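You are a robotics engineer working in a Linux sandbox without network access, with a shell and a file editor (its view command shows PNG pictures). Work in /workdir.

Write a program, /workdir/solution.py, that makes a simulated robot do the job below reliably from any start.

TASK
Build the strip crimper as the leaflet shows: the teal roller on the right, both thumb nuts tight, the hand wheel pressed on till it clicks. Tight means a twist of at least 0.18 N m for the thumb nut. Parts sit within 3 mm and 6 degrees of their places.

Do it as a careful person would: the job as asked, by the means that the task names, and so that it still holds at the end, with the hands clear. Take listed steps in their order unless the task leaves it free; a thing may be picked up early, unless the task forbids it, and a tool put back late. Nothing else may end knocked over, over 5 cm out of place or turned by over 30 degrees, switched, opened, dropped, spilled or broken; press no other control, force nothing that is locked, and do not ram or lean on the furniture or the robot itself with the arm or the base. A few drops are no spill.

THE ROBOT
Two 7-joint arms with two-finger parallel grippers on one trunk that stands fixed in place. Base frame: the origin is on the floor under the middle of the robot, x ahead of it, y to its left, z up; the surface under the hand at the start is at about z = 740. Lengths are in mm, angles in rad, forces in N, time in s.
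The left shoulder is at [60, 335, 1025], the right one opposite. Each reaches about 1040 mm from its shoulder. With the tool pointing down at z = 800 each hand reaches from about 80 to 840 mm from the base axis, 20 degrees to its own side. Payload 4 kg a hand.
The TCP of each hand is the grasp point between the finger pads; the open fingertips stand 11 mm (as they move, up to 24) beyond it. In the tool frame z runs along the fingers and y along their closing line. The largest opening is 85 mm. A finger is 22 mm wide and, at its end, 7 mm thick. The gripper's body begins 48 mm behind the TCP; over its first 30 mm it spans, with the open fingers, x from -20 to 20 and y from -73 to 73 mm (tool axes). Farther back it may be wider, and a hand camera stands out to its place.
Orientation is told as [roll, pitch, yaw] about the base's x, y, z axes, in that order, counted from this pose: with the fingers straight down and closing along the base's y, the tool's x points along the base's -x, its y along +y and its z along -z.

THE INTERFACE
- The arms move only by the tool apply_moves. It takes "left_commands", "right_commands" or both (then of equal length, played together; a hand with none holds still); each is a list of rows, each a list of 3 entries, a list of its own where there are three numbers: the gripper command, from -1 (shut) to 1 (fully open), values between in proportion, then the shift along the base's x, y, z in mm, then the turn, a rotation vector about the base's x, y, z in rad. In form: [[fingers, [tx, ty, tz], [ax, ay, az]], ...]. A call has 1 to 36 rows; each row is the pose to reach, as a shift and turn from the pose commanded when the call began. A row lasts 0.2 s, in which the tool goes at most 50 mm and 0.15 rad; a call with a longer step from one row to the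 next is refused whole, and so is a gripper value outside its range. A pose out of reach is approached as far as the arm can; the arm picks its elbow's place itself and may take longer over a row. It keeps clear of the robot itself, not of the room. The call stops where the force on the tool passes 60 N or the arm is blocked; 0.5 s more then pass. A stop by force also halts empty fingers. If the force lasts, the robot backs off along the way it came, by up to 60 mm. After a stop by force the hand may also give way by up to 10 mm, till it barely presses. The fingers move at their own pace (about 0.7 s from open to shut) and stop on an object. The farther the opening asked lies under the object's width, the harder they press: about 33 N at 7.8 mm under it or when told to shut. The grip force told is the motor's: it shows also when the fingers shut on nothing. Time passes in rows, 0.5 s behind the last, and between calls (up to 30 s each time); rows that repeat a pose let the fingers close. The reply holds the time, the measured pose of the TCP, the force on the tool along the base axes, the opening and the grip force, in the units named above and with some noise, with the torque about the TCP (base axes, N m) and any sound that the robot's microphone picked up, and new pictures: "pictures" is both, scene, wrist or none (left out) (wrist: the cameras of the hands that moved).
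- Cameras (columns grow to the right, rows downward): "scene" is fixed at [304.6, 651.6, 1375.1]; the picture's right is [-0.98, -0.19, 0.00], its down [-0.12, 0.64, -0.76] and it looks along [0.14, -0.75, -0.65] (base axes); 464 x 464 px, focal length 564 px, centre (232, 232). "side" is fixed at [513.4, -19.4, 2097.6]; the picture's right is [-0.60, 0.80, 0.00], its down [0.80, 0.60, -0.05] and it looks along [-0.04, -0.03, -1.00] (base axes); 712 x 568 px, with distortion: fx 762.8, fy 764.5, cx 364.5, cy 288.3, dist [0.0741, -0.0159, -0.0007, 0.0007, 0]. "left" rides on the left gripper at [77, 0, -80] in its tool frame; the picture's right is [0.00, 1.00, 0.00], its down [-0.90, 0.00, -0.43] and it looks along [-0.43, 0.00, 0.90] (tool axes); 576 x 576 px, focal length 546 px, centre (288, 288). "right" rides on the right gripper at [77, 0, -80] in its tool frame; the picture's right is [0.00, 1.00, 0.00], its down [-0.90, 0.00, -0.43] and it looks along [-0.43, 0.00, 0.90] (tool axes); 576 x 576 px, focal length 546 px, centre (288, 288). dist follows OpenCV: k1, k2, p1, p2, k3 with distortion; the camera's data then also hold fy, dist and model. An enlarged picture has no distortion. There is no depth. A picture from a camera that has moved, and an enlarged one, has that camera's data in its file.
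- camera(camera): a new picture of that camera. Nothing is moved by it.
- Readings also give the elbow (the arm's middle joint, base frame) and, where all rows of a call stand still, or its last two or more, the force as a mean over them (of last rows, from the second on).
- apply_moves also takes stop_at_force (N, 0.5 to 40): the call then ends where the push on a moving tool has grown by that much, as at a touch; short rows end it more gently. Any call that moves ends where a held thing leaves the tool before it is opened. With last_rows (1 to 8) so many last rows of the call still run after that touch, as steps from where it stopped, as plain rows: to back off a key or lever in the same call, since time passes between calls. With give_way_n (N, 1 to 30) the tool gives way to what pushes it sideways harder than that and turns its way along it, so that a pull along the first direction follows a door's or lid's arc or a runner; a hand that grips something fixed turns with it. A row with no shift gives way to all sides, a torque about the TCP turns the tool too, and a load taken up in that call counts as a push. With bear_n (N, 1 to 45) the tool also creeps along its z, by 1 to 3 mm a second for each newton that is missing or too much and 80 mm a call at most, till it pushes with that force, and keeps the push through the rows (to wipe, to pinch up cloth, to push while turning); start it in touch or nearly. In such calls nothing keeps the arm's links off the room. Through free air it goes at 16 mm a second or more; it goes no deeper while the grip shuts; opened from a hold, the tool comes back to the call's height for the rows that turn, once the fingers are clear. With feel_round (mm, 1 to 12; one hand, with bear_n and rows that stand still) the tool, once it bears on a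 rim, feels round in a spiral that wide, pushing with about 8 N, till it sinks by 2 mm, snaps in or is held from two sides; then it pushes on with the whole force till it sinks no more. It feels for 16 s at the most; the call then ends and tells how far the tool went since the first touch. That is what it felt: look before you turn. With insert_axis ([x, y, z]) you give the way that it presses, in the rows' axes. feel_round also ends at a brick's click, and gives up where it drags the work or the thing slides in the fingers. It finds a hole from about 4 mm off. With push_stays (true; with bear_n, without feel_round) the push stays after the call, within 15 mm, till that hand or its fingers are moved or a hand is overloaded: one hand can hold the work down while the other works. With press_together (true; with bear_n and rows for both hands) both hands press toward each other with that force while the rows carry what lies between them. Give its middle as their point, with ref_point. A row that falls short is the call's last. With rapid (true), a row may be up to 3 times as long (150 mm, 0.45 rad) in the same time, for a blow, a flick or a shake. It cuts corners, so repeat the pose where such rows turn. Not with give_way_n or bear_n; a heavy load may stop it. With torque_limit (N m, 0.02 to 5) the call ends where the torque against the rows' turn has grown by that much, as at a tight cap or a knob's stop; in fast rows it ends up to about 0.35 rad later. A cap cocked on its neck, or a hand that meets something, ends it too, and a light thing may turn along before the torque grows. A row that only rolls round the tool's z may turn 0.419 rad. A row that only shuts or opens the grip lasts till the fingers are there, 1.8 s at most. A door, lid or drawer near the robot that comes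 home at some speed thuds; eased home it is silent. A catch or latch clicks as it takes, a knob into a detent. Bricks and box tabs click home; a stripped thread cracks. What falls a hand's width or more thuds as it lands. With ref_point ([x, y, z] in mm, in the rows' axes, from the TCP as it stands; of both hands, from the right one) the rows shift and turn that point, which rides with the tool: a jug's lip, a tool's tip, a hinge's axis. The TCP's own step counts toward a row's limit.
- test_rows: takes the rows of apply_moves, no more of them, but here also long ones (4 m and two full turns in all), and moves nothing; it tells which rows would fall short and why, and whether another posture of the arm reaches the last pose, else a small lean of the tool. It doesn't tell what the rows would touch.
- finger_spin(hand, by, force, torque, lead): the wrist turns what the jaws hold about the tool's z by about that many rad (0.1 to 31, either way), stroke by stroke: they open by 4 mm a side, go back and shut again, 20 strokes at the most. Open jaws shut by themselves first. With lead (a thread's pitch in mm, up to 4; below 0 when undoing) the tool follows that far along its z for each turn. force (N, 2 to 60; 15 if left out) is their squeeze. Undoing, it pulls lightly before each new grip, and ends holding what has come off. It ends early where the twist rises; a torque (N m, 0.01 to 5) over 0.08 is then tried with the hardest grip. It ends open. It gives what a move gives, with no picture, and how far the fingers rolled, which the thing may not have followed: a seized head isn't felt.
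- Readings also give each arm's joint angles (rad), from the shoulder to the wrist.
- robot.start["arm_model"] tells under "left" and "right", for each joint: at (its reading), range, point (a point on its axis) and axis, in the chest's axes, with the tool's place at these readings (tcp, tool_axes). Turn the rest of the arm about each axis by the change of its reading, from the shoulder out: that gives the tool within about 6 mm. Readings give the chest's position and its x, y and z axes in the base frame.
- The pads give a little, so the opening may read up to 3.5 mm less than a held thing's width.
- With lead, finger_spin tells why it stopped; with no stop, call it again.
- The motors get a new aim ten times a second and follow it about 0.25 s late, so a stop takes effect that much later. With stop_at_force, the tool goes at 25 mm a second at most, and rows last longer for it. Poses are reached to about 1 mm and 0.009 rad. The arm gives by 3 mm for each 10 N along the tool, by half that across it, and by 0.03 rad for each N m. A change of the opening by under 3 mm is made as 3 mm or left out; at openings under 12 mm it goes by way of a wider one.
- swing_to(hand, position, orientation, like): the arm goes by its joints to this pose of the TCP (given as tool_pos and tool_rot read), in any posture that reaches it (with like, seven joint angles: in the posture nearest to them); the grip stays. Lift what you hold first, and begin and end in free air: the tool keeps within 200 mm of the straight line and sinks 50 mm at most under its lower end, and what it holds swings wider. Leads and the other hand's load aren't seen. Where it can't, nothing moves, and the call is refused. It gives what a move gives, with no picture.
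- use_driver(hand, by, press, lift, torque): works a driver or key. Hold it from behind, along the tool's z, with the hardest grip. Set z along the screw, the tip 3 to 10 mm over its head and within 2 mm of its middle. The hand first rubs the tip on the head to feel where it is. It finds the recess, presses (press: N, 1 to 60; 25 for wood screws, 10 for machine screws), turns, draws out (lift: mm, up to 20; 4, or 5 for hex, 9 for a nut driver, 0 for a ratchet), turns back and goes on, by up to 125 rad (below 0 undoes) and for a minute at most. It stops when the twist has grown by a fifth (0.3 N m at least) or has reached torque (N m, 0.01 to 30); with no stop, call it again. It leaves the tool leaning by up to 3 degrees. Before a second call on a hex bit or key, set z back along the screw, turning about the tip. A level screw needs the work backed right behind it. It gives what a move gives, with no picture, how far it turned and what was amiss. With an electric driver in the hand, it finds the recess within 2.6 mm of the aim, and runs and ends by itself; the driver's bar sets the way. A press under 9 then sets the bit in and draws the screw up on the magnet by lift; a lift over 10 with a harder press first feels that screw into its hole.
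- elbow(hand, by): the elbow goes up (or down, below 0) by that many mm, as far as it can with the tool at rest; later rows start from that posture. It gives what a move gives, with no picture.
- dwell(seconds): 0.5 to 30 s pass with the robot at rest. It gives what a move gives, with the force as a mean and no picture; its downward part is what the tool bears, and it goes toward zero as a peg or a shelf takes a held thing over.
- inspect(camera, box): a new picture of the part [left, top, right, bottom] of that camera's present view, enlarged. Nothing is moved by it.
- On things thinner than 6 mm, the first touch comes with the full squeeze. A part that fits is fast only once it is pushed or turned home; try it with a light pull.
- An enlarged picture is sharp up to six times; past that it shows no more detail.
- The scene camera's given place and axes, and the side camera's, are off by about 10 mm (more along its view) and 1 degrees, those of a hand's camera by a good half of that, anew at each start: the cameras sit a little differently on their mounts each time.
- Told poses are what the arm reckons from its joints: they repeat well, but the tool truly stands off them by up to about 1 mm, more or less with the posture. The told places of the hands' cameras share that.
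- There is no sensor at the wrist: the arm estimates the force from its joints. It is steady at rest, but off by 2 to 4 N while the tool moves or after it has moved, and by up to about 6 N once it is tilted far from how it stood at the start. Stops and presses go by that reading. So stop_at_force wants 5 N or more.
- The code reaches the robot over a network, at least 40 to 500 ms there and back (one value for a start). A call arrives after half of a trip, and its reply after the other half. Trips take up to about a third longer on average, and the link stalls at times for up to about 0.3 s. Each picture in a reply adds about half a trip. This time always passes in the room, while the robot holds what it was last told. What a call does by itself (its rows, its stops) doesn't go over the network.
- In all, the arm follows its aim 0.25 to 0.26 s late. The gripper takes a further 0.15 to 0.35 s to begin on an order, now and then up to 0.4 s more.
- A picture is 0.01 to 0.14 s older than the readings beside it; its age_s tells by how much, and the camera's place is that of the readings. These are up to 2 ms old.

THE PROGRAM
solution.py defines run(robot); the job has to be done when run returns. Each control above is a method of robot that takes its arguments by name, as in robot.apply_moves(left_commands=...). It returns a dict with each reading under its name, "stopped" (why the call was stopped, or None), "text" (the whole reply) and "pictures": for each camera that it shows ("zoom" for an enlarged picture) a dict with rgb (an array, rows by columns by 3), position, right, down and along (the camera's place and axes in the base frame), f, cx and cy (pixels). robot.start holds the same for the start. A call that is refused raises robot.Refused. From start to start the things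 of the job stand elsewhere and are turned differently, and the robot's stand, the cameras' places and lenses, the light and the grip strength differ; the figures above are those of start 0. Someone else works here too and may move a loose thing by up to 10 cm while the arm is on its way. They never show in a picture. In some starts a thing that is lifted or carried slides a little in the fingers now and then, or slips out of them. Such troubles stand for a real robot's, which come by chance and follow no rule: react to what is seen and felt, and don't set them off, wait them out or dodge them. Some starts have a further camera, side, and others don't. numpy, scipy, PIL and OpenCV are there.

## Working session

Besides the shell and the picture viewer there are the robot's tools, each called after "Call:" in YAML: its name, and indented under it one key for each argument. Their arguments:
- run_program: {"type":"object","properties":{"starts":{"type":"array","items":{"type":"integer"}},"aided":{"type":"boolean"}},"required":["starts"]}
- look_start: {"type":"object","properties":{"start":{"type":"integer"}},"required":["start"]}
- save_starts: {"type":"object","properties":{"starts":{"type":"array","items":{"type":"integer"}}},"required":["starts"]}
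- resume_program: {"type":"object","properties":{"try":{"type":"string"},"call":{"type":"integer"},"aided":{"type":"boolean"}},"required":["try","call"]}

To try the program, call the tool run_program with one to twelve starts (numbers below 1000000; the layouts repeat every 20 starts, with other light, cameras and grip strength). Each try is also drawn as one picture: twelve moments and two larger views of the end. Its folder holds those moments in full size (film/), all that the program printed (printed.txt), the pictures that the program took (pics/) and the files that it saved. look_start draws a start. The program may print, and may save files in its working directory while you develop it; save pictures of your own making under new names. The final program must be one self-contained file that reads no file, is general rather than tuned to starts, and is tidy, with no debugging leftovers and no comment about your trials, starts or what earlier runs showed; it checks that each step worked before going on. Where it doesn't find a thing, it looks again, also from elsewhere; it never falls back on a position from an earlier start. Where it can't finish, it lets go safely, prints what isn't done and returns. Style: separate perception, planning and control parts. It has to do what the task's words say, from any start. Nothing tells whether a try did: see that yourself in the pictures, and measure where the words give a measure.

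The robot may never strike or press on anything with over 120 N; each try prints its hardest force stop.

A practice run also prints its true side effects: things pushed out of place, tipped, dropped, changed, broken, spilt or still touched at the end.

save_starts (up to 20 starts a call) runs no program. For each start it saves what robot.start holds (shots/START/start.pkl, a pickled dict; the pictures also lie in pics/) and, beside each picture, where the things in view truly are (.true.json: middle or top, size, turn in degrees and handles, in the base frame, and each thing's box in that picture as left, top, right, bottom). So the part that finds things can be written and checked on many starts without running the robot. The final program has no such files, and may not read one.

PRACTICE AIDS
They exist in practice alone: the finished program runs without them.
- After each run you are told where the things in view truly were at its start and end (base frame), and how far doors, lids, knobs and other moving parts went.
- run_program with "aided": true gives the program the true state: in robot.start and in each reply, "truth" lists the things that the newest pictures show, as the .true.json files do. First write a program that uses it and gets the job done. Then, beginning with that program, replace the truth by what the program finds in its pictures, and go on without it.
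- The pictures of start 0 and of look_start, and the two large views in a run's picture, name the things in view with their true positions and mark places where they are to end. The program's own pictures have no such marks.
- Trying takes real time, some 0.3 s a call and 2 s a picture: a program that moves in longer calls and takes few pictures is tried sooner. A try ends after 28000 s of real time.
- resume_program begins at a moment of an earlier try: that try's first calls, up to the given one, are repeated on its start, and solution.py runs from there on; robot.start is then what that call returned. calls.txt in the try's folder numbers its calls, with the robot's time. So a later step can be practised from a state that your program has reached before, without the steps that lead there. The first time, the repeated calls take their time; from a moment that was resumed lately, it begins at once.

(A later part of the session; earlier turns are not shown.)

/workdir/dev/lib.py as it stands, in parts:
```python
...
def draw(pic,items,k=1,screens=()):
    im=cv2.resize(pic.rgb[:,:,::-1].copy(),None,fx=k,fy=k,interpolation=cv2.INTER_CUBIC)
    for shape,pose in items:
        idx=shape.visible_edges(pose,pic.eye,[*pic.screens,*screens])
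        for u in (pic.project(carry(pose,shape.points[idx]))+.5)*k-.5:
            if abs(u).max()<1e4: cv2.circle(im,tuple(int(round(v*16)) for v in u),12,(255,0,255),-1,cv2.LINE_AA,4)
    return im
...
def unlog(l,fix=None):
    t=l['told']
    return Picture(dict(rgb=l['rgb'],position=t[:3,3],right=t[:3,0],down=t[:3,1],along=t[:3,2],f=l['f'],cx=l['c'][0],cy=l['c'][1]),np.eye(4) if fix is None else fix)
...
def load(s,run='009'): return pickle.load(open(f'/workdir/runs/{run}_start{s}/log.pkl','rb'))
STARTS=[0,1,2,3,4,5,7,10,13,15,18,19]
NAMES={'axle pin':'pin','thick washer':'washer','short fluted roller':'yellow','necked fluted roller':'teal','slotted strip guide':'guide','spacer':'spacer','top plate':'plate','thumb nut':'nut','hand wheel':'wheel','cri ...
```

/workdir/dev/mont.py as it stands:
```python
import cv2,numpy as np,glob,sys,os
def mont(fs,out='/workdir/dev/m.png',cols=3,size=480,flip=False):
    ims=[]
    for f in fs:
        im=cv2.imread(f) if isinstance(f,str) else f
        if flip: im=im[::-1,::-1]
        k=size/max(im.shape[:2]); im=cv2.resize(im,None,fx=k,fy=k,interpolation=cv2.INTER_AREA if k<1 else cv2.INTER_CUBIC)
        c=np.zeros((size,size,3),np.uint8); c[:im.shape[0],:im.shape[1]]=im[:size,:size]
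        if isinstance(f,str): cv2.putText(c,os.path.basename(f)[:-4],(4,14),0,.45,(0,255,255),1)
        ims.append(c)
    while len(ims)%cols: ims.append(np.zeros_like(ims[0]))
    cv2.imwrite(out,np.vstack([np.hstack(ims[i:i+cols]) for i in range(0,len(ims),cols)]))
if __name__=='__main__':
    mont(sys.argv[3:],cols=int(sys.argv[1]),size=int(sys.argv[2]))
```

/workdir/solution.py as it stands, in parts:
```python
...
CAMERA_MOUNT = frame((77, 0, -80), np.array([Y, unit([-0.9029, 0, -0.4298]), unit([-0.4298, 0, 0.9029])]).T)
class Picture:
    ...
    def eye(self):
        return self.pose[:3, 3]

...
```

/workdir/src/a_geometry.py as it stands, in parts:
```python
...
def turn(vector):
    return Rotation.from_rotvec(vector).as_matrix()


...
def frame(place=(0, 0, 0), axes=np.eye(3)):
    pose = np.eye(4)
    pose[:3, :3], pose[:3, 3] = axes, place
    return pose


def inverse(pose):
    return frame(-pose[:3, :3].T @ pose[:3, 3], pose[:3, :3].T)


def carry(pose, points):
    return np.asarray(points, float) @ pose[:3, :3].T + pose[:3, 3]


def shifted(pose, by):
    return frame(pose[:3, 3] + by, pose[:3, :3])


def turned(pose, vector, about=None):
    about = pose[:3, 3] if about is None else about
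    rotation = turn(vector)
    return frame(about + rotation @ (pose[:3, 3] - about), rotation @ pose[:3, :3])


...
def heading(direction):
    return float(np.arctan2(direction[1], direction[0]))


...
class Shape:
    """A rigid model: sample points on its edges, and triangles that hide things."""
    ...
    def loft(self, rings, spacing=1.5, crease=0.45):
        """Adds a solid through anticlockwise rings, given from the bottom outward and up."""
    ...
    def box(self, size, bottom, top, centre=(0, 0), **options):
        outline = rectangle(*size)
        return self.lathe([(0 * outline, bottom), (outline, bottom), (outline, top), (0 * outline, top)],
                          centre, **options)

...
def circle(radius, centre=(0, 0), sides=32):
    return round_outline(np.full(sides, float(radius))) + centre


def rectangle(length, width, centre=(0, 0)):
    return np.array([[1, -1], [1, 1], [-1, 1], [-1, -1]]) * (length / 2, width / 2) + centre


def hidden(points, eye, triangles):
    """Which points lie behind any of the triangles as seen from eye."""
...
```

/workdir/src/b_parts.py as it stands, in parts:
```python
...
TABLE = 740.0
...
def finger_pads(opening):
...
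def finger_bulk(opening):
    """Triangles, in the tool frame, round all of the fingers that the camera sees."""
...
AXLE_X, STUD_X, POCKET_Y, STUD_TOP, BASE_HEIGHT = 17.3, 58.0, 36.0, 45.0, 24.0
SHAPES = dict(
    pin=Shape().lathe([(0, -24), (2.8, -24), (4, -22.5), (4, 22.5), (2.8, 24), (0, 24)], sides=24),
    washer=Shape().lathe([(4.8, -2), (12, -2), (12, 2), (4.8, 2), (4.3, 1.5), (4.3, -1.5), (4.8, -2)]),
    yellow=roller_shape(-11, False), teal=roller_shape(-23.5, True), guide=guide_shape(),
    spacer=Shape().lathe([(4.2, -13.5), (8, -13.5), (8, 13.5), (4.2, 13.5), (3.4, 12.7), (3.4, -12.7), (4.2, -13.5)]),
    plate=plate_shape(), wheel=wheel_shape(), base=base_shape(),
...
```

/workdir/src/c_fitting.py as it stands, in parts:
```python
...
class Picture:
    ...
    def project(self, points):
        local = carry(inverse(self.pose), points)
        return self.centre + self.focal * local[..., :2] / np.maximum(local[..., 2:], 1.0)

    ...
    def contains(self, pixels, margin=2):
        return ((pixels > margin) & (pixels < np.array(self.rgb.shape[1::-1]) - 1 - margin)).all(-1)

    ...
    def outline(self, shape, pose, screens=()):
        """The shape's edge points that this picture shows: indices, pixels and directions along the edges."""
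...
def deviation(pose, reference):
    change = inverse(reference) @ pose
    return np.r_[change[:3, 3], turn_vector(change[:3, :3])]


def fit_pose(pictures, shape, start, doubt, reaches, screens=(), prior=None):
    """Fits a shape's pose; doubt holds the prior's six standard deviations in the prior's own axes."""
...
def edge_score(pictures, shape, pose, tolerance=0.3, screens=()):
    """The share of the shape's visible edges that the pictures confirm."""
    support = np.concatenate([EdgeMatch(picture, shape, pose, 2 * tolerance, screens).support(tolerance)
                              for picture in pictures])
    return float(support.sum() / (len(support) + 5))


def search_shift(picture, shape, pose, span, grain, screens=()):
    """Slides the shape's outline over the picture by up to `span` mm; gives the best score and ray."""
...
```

View /workdir/dev/m.png

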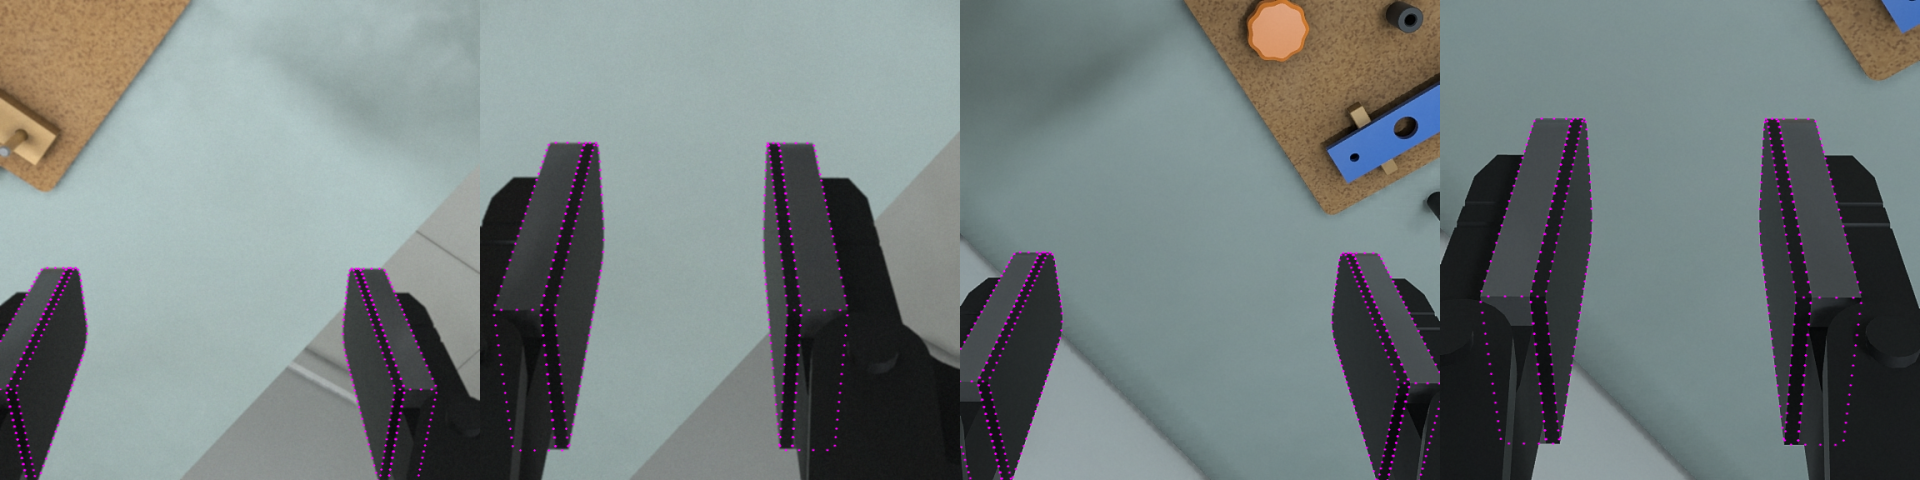

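```bash
cd /workdir; cat > src/d_survey.py <<'E'
# =============================================================================
# Perception: the camera's mount, and the layout of the table
# =============================================================================

def measure_mount(picture, opening):
    """The camera's error on its mount, from where the finger pads show; also how well they fit."""
    pads, tool = finger_pads(opening + 0.2), picture.tool
    fits = []
    for nearer in np.arange(-12, 13, 3):
        pose = shifted(tool, nearer * picture.pose[:3, 2])
        _, ray = search_shift(picture, pads, pose, 12, 0.5)
        pose[:3, 3] = picture.eye + ray * carry(inverse(picture.pose), pose[:3, 3])[2]
        pose = fit_pose([picture], pads, pose, [5, 5, 5, 0.02, 0.02, 0.02], [1.5, 1, 0.6, 0.4, 0.3])
        fits.append((edge_score([picture], pads, pose, 0.15), pose))
    score, pose = max(fits, key=lambda fit: fit[0])
    return inverse(CAMERA_MOUNT) @ inverse(pose) @ picture.pose, score
E
cd dev; cat > mkcal.py <<'E'
from lib import *
C={}
for st in STARTS:
    D=load(st)
    for h in('left','right'):
        F=[l for l in D['log'] if l['tag']=='finger' and l['h']==h]
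        R=[measure_mount(unlog(l),l['opening']) for l in F]
        C[st,h]=R[0][0]
        print(st,h,[round(r[1],2) for r in R],deviation(R[0][0],np.eye(4))*[1,1,1,1e3,1e3,1e3],deviation(R[1][0],R[0][0])*[1,1,1,1e3,1e3,1e3])
pickle.dump(C,open('cal.pkl','wb'))
E
python mkcal.py
cat >> lib.py <<'E'
def pics(st,tag,D=None):
    D=D or load(st); C=pickle.load(open('/workdir/dev/cal.pkl','rb')); out=[]
    for l in D['log']:
        if l['tag']==tag:
            p=unlog(l,C[st,l['h']]); p.screens=[carry(p.tool,finger_bulk(l['opening']))]; p.l=l; p.h=l['h']; out.append(p)
    return out
E
cat > t2.py <<'E'
from lib import *
from collections import defaultdict
A=defaultdict(list)
im=np.full((900,1300,3),255,np.uint8)
col=dict(pin=(128,128,128),washer=(200,200,0),yellow=(0,220,220),teal=(120,140,0),guide=(0,0,255),spacer=(0,0,0),plate=(255,0,0),nut=(0,120,150),wheel=(0,128,255),base=(255,0,255),cork=(0,255,0))
for st in STARTS:
    D=load(st); P=pics(st,'survey',D)
    for h in('left','right'):
        T=[]
        for p in P:
            if p.h!=h: continue
            g=np.stack(np.meshgrid(np.arange(280,600,8.),np.arange(-450,400,8.),[740]),-1).reshape(-1,3)
            u=p.project(g); ok=p.contains(u); ok[ok]&=~hidden(g[ok],p.eye,p.screens[0]); c=p.rgb[u[ok,1].round().astype(int),u[ok,0].round().astype(int)].astype(float)+8
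            uv=np.log(c[:,[0,2]]/c[:,1:2]); t=(uv[:,0]<.05)&(abs(uv[:,1])<.3)&(c[:,1]>60)
            T.append(np.r_[np.median(uv[t],0),np.median(c[t,1])])
            p.tab=T[-1]; w=(uv[:,0]>.15)
            if w.sum()>100: A['cork'].append(np.median(np.c_[uv[w],c[w,1]],0)-np.r_[p.tab[:2],0])
        T=np.array(T); tab=np.median(T,0); print(st,h,tab,T.std(0))
        for p in P+pics(st,'part',D):
            if p.h!=h: continue
            for t in D['truth']:
                if t['name'] not in NAMES or t['tilt']>5: continue
                n=NAMES[t['name']]; top=np.array([*t['centre'][:2],t['foot_top_z'][1] if n!='base' else 764])
                r=dict(pin=1,washer=8,yellow=10,teal=3,guide=4,spacer=6,plate=13,nut=8,wheel=9,base=25)[n]
                g=top+np.c_[circle(r,sides=24),np.zeros(24)]; u=p.project(g)
                if not p.contains(u).all() or hidden(g,p.eye,p.screens[0]).any(): continue
                c=p.rgb[u[:,1].round().astype(int),u[:,0].round().astype(int)].astype(float)+8
                A[n].append(np.median(np.c_[np.log(c[:,[0,2]]/c[:,1:2])-tab[:2],c[:,1]],0))
for n,v in A.items():
    v=np.array(v); print(n,len(v),np.percentile(v,[2,50,98],0).T.ravel())
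    for a in v: cv2.circle(im,(int(600+a[0]*450),int(300-a[1]*400)),3,col[n],-1)
for k in np.arange(-1.5,1.6,.25):
    cv2.putText(im,str(k),(int(600+k*450),890),0,.4,(0,0,0)); cv2.putText(im,str(k),(0,int(300-k*400)),0,.4,(0,0,0))
cv2.imwrite('m.png',im)
E
python t2.py
```

```text
0 left [0.77, 0.81] [ 4.265  1.882 -1.761  2.594 10.512 -3.961] [ 0.026  0.041  0.053  0.438 -0.198  0.167]
0 right [0.86, 0.84] [  1.533   3.545   5.639 -19.782  -7.398  -1.471] [ 0.014 -0.258 -0.086 -1.77   0.008  0.385]
1 left [0.86, 0.84] [-2.721  3.743  6.589  7.561  6.063 -2.194] [ 0.03  -0.161  0.068 -1.268 -0.213  0.281]
1 right [0.83, 0.87] [-0.975 -4.159 -0.191 -7.751 14.71   1.27 ] [ 0.026 -0.505 -0.388 -3.252 -0.164  0.226]
2 left [0.84, 0.82] [ 1.734  5.09  -0.564  3.14  -4.012 -6.914] [-0.071 -0.049  0.103 -0.184  0.567 -0.26 ]
2 right [0.86, 0.86] [ 1.216 -4.144  0.225  2.274 -7.014  7.993] [ 0.011 -0.233 -0.043 -1.583 -0.043  0.168]
3 left [0.79, 0.82] [ -1.338   1.943   1.476  -0.41  -10.237  -7.641] [-0.019  0.11   0.158  1.064  0.063 -0.377]
3 right [0.88, 0.87] [ -4.615  -3.623   2.301 -11.782   2.553 -10.208] [-0.037 -0.193  0.07  -1.517  0.3   -0.   ]
4 left [0.89, 0.87] [-3.528  2.311  9.215  5.386 -5.301 -4.23 ] [-0.009  0.006  0.238 -0.021  0.091 -0.084]
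4 right [0.83, 0.84] [ -2.997   2.7    -3.561  -5.934  12.69  -10.439] [ 0.011  0.007  0.071  0.326 -0.052  0.222]
5 left [0.84, 0.81] [-2.903  2.765 -6.983  2.222 -0.79   4.946] [ 0.047  0.412  0.446  3.097 -0.298  0.009]
5 right [0.88, 0.86] [-0.598 -0.705  5.163  0.805 -0.692  2.082] [ 0.038  0.078  0.264  0.416 -0.144  0.642]
7 left [0.83, 0.82] [  4.841   4.665 -12.745   1.268   7.711  -7.385] [ 0.037 -0.173 -0.006 -1.12  -0.24   0.2  ]
7 right [0.86, 0.83] [  2.082  -2.858  -3.804  -3.841  -5.693 -10.508] [ 0.033 -0.241 -0.177 -1.292 -0.203  0.154]
10 left [0.86, 0.83] [ 2.877  1.353  1.611  5.705 -0.803 -5.323] [ 0.026 -0.223 -0.075 -1.518 -0.15   0.199]
10 right [0.86, 0.83] [-4.501  3.041  7.411 -2.15  -7.483  9.347] [-0.089 -0.214 -0.174 -1.034  0.654  0.034]
13 left [0.86, 0.83] [-1.724 -4.371 -3.656 -8.733 -5.917  3.515] [ 0.043  0.025  0.131  0.271 -0.361 -0.087]
13 right [0.88, 0.86] [  4.034  -1.529   3.66    5.545 -12.745  -4.044] [ 0.015 -0.141  0.008 -1.015  0.067  0.415]
15 left [0.85, 0.85] [-3.48   0.402  6.313 -3.002  9.366 -0.815] [ 0.055 -0.247  0.144 -2.269 -0.437  0.179]
15 right [0.85, 0.86] [-1.206 -4.703 -7.035  4.702 -0.935  3.024] [-0.016 -0.236 -0.005 -1.382  0.195  0.24 ]
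18 left [0.9, 0.88] [ 0.107 -3.001  5.344 -5.871  5.059 -0.457] [ 0.004 -0.299 -0.173 -2.274 -0.045 -0.032]
18 right [0.86, 0.83] [-4.797  4.261 -6.797 -1.064 -3.083 15.625] [-0.063 -0.335 -0.368 -1.681  0.415  0.22 ]
19 left [0.89, 0.88] [10.557 -0.617  7.513  5.456  1.999 -2.104] [-0.076 -0.21  -0.014 -1.898  0.453 -0.628]
19 right [0.84, 0.84] [ 2.194  6.047 -9.385 14.494 -7.79  -6.365] [ 0.064 -0.189 -0.118 -1.039 -0.325  0.676]
0 left [ -0.099  -0.006 179.5  ] [0.001 0.002 8.174]
0 right [ -0.129   0.006 149.   ] [0.001 0.003 9.86 ]
1 left [ -0.084  -0.012 178.   ] [ 0.002  0.001 11.696]
1 right [ -0.041  -0.02  148.   ] [0.001 0.002 6.986]
2 left [ -0.003  -0.101 165.   ] [0.003 0.002 7.151]
2 right [ -0.047  -0.086 161.5  ] [ 0.001  0.002 10.415]
3 left [ -0.057  -0.03  155.5  ] [0.001 0.002 9.068]
3 right [ -0.016  -0.064 163.   ] [0.001 0.001 6.7  ]
4 left [ -0.122  -0.005 194.5  ] [0.002 0.    9.832]
4 right [ -0.035  -0.045 162.   ] [0.001 0.001 6.782]
5 left [ -0.03   -0.098 188.   ] [0.001 0.002 6.896]
5 right [ -0.019  -0.102 150.5  ] [0.001 0.002 6.449]
7 left [ -0.036  -0.101 184.   ] [ 0.002  0.001 11.24 ]
7 right [ -0.028  -0.087 156.5  ] [ 0.004  0.002 11.105]
10 left [ -0.038  -0.078 175.   ] [ 0.001  0.003 12.312]
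10 right [ -0.055  -0.066 159.   ] [0.001 0.001 2.867]
13 left [ -0.127   0.012 171.5  ] [0.001 0.002 6.756]
13 right [ -0.067  -0.006 163.5  ] [0.001 0.001 5.814]
15 left [ -0.068  -0.019 150.5  ] [0.002 0.002 8.649]
15 right [ -0.067  -0.025 146.   ] [0.001 0.001 4.072]
18 left [ -0.065  -0.039 204.5  ] [0.    0.001 5.58 ]
18 right [ -0.162   0.033 186.5  ] [0.001 0.001 8.557]
19 left [ -0.029  -0.073 237.   ] [0.001 0.002 8.309]
19 right [ -0.038  -0.048 177.   ] [ 0.001  0.001 11.075]
cork 138 [  0.272   0.317   0.331  -0.342  -0.322  -0.289  95.96  121.    169.   ]
base 88 [  0.24    0.262   0.291  -0.338  -0.306  -0.247 109.85  158.25  207.02 ]
washer 148 [  0.029   0.06    0.123  -0.012   0.012   0.101 197.96  252.25  263.   ]
teal 69 [ -0.974  -0.689  -0.389  -0.144  -0.114  -0.072 131.06  188.    253.32 ]
pin 127 [  0.029   0.06    0.13   -0.073   0.022   0.096 129.58  203.    263.   ]
guide 102 [  0.54    0.81    1.075  -0.      0.019   0.039  59.6    95.25  157.8  ]
spacer 136 [  0.015   0.047   0.076   0.019   0.041   0.056  48.     71.25  106.9  ]
nut 73 [  0.033   0.218   0.247  -0.717  -0.67   -0.069 142.    198.    263.   ]
plate 65 [ -0.406  -0.323  -0.149   0.342   0.475   0.511  82.48  124.    161.44 ]
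wheel 58 [  0.375   0.584   0.63   -0.798  -0.644  -0.201  85.77  130.5   194.89 ]
yellow 38 [  0.029   0.168   0.198  -1.234  -0.976  -0.361 182.64  219.75  263.   ]
```

View /workdir/dev/m.png

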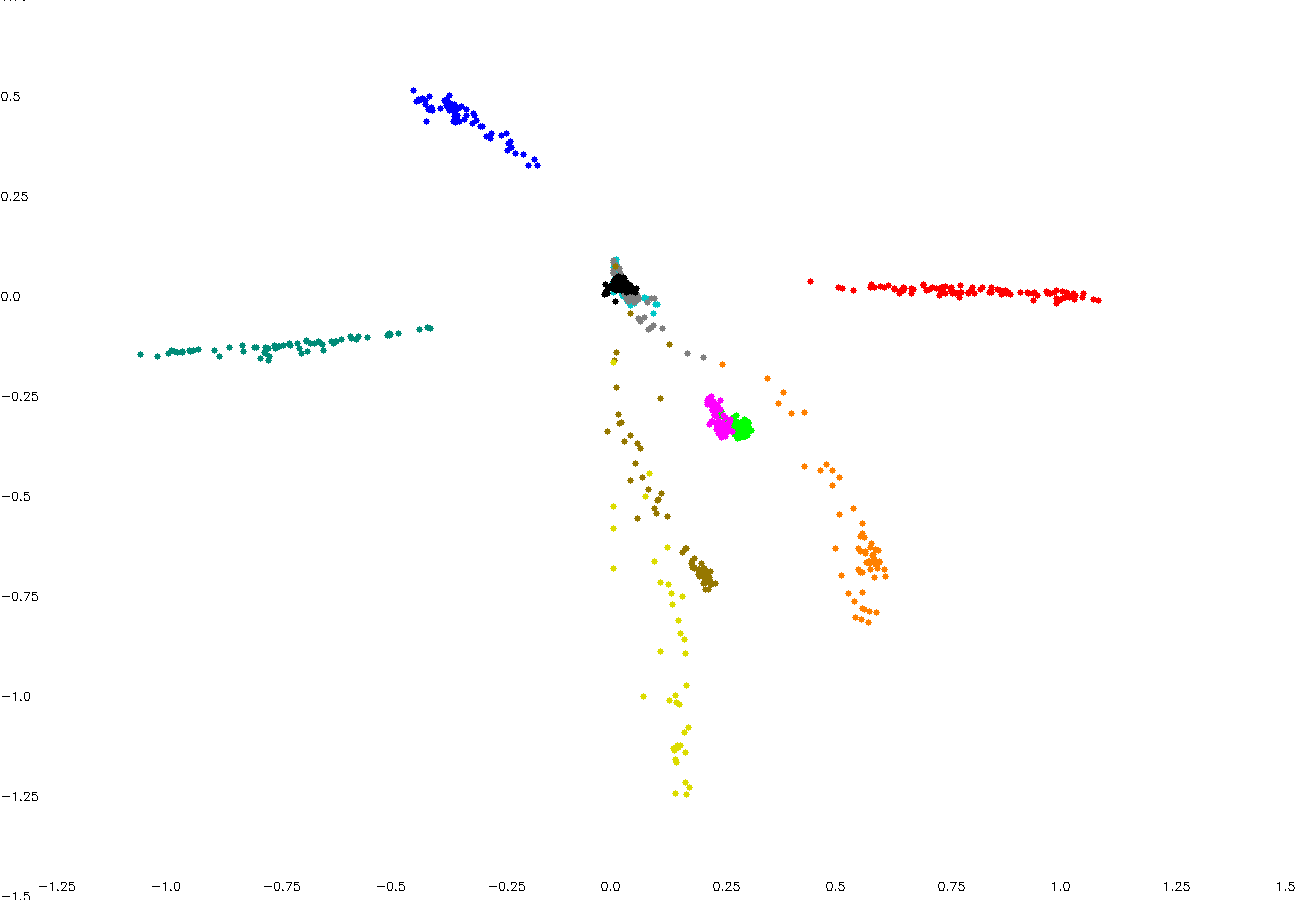

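```bash
cd /workdir; cat >> src/b_parts.py <<'E'


def leaflet_shape():
    """The leaflet and its stand; the origin is the middle of its lower edge, and y runs away from the robot."""
    side = np.array([[0, 0], [LEAFLET_RUN, LEAFLET_RISE], [LEAFLET_RUN + 3, LEAFLET_RISE - 2], [3, 0]])
    middle = 0 * side + side.mean(0)
    return Shape().loft([np.insert(ring, 0, x, axis=1) for ring, x in
                         ((middle, 210), (side, 210), (side, -210), (middle, -210))], spacing=6)


def board_shape(fixtures):
    shape = Shape().box((200, 220), 0, 8, spacing=5)
    for size, top, centre in fixtures:
        shape.box(size, 8, top, centre, spacing=3)
    return shape


LEAFLET_RUN, LEAFLET_RISE = 145.0, 263.0
SHAPES.update(leaflet=leaflet_shape(),
              roller_board=board_shape([((85, 30), 22, (-37.5, 70)), ((58, 10), 16, (53, 70))]),
              frame_board=board_shape([((10, 56), 20, (-38, 65)), ((10, 56), 20, (38, 65))]))
E
cat >> src/d_survey.py <<'E'


def log_colours(picture):
    """Per pixel: the logarithms of red over green and of blue over green, and the brightness."""
    rgb = cv2.GaussianBlur(picture.rgb.astype(np.float32), (0, 0), 1.0) + 8
    return np.dstack([np.log(rgb[..., [0, 2]] / rgb[..., 1:2]), rgb[..., 1]])


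def table_tint(pictures):
    """The table's colour in one camera, against which all other colours are judged."""
    spots = np.stack(np.meshgrid(np.arange(290, 620, 6.0), np.arange(-450, 400, 6.0), [TABLE]), -1).reshape(-1, 3)
    samples = []
    for picture in pictures:
        pixels = picture.project(spots)
        column, row = pixels[picture.contains(pixels)].round().astype(int).T
        samples.append(log_colours(picture)[row, column])
    samples = np.vstack(samples)
    samples = samples[(abs(samples[:, 0] + 0.1) < 0.2) & (abs(samples[:, 1]) < 0.25) & (samples[:, 2] > 70)]
    return np.median(samples[:, :2], 0)


def colour_masks(picture, tint):
    red, blue, light = log_colours(picture).transpose(2, 0, 1)
    red, blue = red - tint[0], blue - tint[1]
    free = np.ones(red.shape, np.uint8)
    for triangles in picture.screens:
        for corners in picture.project(triangles):
            cv2.fillConvexPoly(free, corners.round().astype(np.int32), 0)
    free = cv2.erode(free, np.ones((5, 5), np.uint8)) > 0
    table = free & (abs(red + 0.005) < 0.035) & (abs(blue) < 0.04) & (light > 45)
    wood = free & (abs(red - 0.28) < 0.14) & (abs(blue + 0.32) < 0.15)
    level = np.median(np.r_[light[table], 1.35 * light[wood], 160])
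    grey = (abs(red - 0.06) < 0.11) & (abs(blue - 0.01) < 0.13)
    masks = dict(table=table, wood=wood, free=free,
                 teal=(red < -0.25) & (abs(blue + 0.12) < 0.17), blue=(blue > 0.22) & (red < -0.05),
                 red=(red > 0.42) & (blue > -0.15), orange=(red > 0.44) & (blue < -0.3),
                 golden=(blue < -0.33 - 0.6 * np.maximum(red, 0)) & (red < 0.38),
                 black=grey & (light < 0.56 * level) & (red > 0.0),
                 white=grey & ~table & (light > 1.08 * level), steel=grey & ~table)
    return {name: mask & free for name, mask in masks.items()}


class Plan:
    """A grid over the table, indexed [x, y]."""

    CORNER, SIZE = np.array([100.0, -700.0]), np.array([900, 1400])

    def __init__(self, cell):
        self.cell = cell
        self.shape = tuple(int(n) for n in self.SIZE // cell)

    def spots(self, z):
        x, y = self.CORNER[:, None, None] + self.cell * np.indices(self.shape)
        return np.dstack([x, y, np.full(self.shape, z)])

    def cells(self, points):
        index = np.rint((points[..., :2] - self.CORNER) / self.cell).astype(np.int32)
        return np.clip(index[..., 0], 0, self.shape[0] - 1), np.clip(index[..., 1], 0, self.shape[1] - 1)

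    def shares(self, pictures, names, z):
        """For each colour, the share of the pictures in which a spot at that height shows it."""
        totals = {name: np.zeros(self.shape, np.float32) for name in ('free', *names)}
        for picture in pictures:
            pixels = picture.project(self.spots(z)).astype(np.float32)
            for name, total in totals.items():
                total += cv2.remap(picture.masks[name].astype(np.float32), pixels, None, cv2.INTER_LINEAR)
        return [totals[name] / (totals['free'] + 0.05) for name in names]

    def best_match(self, terms, yaws):
        """Where weighted rectangles (share, weight, size, centre) together cover the most of their shares."""
        best = (-np.inf, None)
        for yaw in yaws:
            axes, total = turn(yaw * Z), 0
            for share, weight, size, centre in terms:
                corners = rectangle(*size, centre) @ axes[:2, :2].T / self.cell
                half = int(abs(corners).max()) + 1
                kernel = np.zeros((2 * half + 1, 2 * half + 1), np.float32)
                cv2.fillConvexPoly(kernel, np.rint(16 * (corners[:, ::-1] + half)).astype(np.int32), 1, shift=4)
                total = total + weight * cv2.filter2D(share, -1, kernel / kernel.sum(), borderType=cv2.BORDER_CONSTANT)
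            cell = np.array(np.unravel_index(total.argmax(), self.shape))
            best = max(best, (total.max(), frame([*(self.CORNER + self.cell * cell), TABLE], axes)), key=lambda m: m[0])
        return best[1]


def settle_flat(pictures, shape, pose):
    """Fits a thing that stands on the table; gives the score and the pose."""
    pictures = [picture for picture in pictures if len(picture.outline(shape, pose)[0]) > 15]
    if not pictures:
        return 0.0, pose
    pose = fit_pose(pictures, shape, pose, [8, 8, 0.3, 0.001, 0.001, 0.1], [8, 5, 3, 2])
    return edge_score(pictures, shape, pose, 1.5), pose


def find_leaflet(pictures):
    plan = Plan(3)
    white, table = plan.shares(pictures, ('white', 'table'), TABLE)
    terms = [(white, 1, (420, 9), (0, 7)), (table, 1, (420, 9), (0, -7)), (table, -1, (420, 50), (0, 28))]
    return settle_flat(pictures, SHAPES['leaflet'], plan.best_match(terms, np.radians(np.arange(-120, -59, 2))))


def find_slabs(pictures):
    """The two cork boards and then the base, as the largest patches of wood colour: name, score and pose."""
    plan = Plan(3)
    wood, table = plan.shares(pictures, ('wood', 'table'), TABLE + 12)
    cover = np.clip(wood - table, -1, 1)
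    found = []
    for names, size in ((('roller_board', 'frame_board'), (200, 220)), (None, (200, 220)), (('base',), (160, 110))):
        names = names or [name for name in ('roller_board', 'frame_board') if name != found[0][0]]
        pose = plan.best_match([(cover, 1, size, (0, 0))], np.radians(np.arange(-180, 0, 3)))
        pose[2, 3] += BASE_HEIGHT * ('base' in names)
        turns = (0,) if 'base' in names else (0, np.pi)
        found.append(max(((name, *settle_flat(pictures, SHAPES[name], turned(pose, angle * Z)))
                          for name in names for angle in turns), key=lambda fit: fit[1]))
        local = carry(inverse(pose), plan.spots(TABLE))
        cover[(abs(local[..., :2]) < np.array(size) / 2 + 3).all(-1)] = -1
    return found
E
cd dev; cat > t3.py <<'E'
from lib import *
import time
ims=[]; OUT={}
for st in STARTS:
    D=load(st); P=pics(st,'survey',D); t0=time.time()
    tint={h:table_tint([p for p in P if p.h==h]) for h in('left','right')}
    for p in P: p.masks=colour_masks(p,tint[p.h])
    sc,L=find_leaflet(P)
    for p in P:
        p.screens.append(carry(L,SHAPES['leaflet'].triangles)); p.masks=colour_masks(p,tint[p.h])
    t1=time.time(); F=find_slabs(P); t2=time.time()
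    print(st,'leaf',round(sc,2),L[:3,3].round(),np.degrees(heading(L[:3,0])).round(),end=' | ')
    for n,sc,Q in F:
        t=[t for t in D['truth'] if t['name']=={'base':'crimper base','roller_board':'board of rollers','frame_board':'board of frame parts'}[n]]
        print(n,round(sc,2),(Q[:2,3]-t[0]['centre'][:2]).round(1) if t else '',round(np.degrees(heading(Q[:3,0]))-t[0]['yaw'],1) if t else '',end=' | ')
    print(round(t1-t0,1),round(t2-t1,1))
    OUT[st]=dict(tint=tint,leaflet=L,**{n:Q for n,_,Q in F})
    if st in(0,10):
        for p in P: p.screens.pop()
        ims+=[draw(P[k],[(SHAPES['leaflet'],L)]+[(SHAPES[n],Q) for n,_,Q in F]) for k in(1,3,8)]
pickle.dump(OUT,open('layout.pkl','wb'))
mont(ims,cols=3,size=576,flip=True)
E
python t3.py
```

```text
0 leaf 0.89 [639. -28. 741.] -94.0 | roller_board 0.67 [-1.4 -0.3] -0.1 | frame_board 0.61 [-0.2 -0.7] 180.2 | base 0.87 [-1.  -0.7] 0.5 | 5.1 10.9
1 leaf 0.89 [607.  56. 741.] -92.0 | roller_board 0.72 [0.6 0. ] 0.0 | frame_board 0.62 [ 0.6 -0. ] 179.9 | base 0.87 [0.7 0.3] -0.2 | 4.9 10.5
2 leaf 0.76 [ 649. -120.  740.] -86.0 | roller_board 0.63 [-0.5 -1.9] -0.0 | frame_board 0.64 [ 0.7 -1.3] 180.0 | base 0.84 [ 0.1 -0.5] 0.4 | 5.0 11.2
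3 leaf 0.91 [626. -81. 741.] -96.0 | roller_board 0.69 [ 1.1 -0.1] 0.1 | frame_board 0.67 [ 0.4 -0.5] 179.8 | base 0.87 [ 1. -1.] -0.3 | 4.1 10.3
4 leaf 0.68 [643.  51. 741.] -84.0 | roller_board 0.7 [-1.1  0.1] -0.6 | frame_board 0.61 [-1.8  0.2] 180.0 | base 0.88 [-2.3  0.1] -0.4 | 5.0 10.3
5 leaf 0.66 [ 598. -102.  740.] -98.0 | roller_board 0.67 [-0. -0.] -0.1 | frame_board 0.65 [-0.9 -0.5] 180.3 | base 0.87 [-0.7  0.2] -0.1 | 4.9 10.1
7 leaf 0.73 [741. -48. 740.] -93.0 | roller_board 0.73 [-0.7 -0.1] 0.1 | frame_board 0.57 [ 0.7 -1.8] -0.1 | base 0.72 [ 0.6 -2. ] -0.0 | 4.3 10.3
10 leaf 0.84 [707. -84. 741.] -82.0 | roller_board 0.75 [0.4 1.2] 0.0 | frame_board 0.59 [0.3 0.5] 180.4 | base 0.91 [1.  1.1] -0.3 | 5.1 11.2
13 leaf 0.88 [671. -76. 741.] -99.0 | roller_board 0.77 [-0.7  0.9] -0.1 | frame_board 0.59 [-1.1  1. ] 180.1 | base 0.9 [-1.2  1.1] -0.3 | 5.2 11.0
15 leaf 0.73 [649. -84. 741.] -88.0 | roller_board 0.63 [-2.5 -0.8] -0.4 | frame_board 0.65 [-0.2 -0.4] 180.0 | base 0.65 [-0.8 -0.6] -0.2 | 4.7 9.5
18 leaf 0.69 [617. -42. 740.] -91.0 | roller_board 0.68 [-1.5 -0.3] 0.2 | frame_board 0.54 [ 2.4 -1.3] 180.3 | base 0.54 [ 2.  -1.3] 0.7 | 4.0 8.0
19 leaf 0.88 [612.   7. 741.] -95.0 | roller_board 0.7 [-0.4  1.4] 0.2 | frame_board 0.64 [-0.8  1.4] 180.0 | base 0.9 [-0.8  0.9] 0.0 | 4.1 7.7
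```

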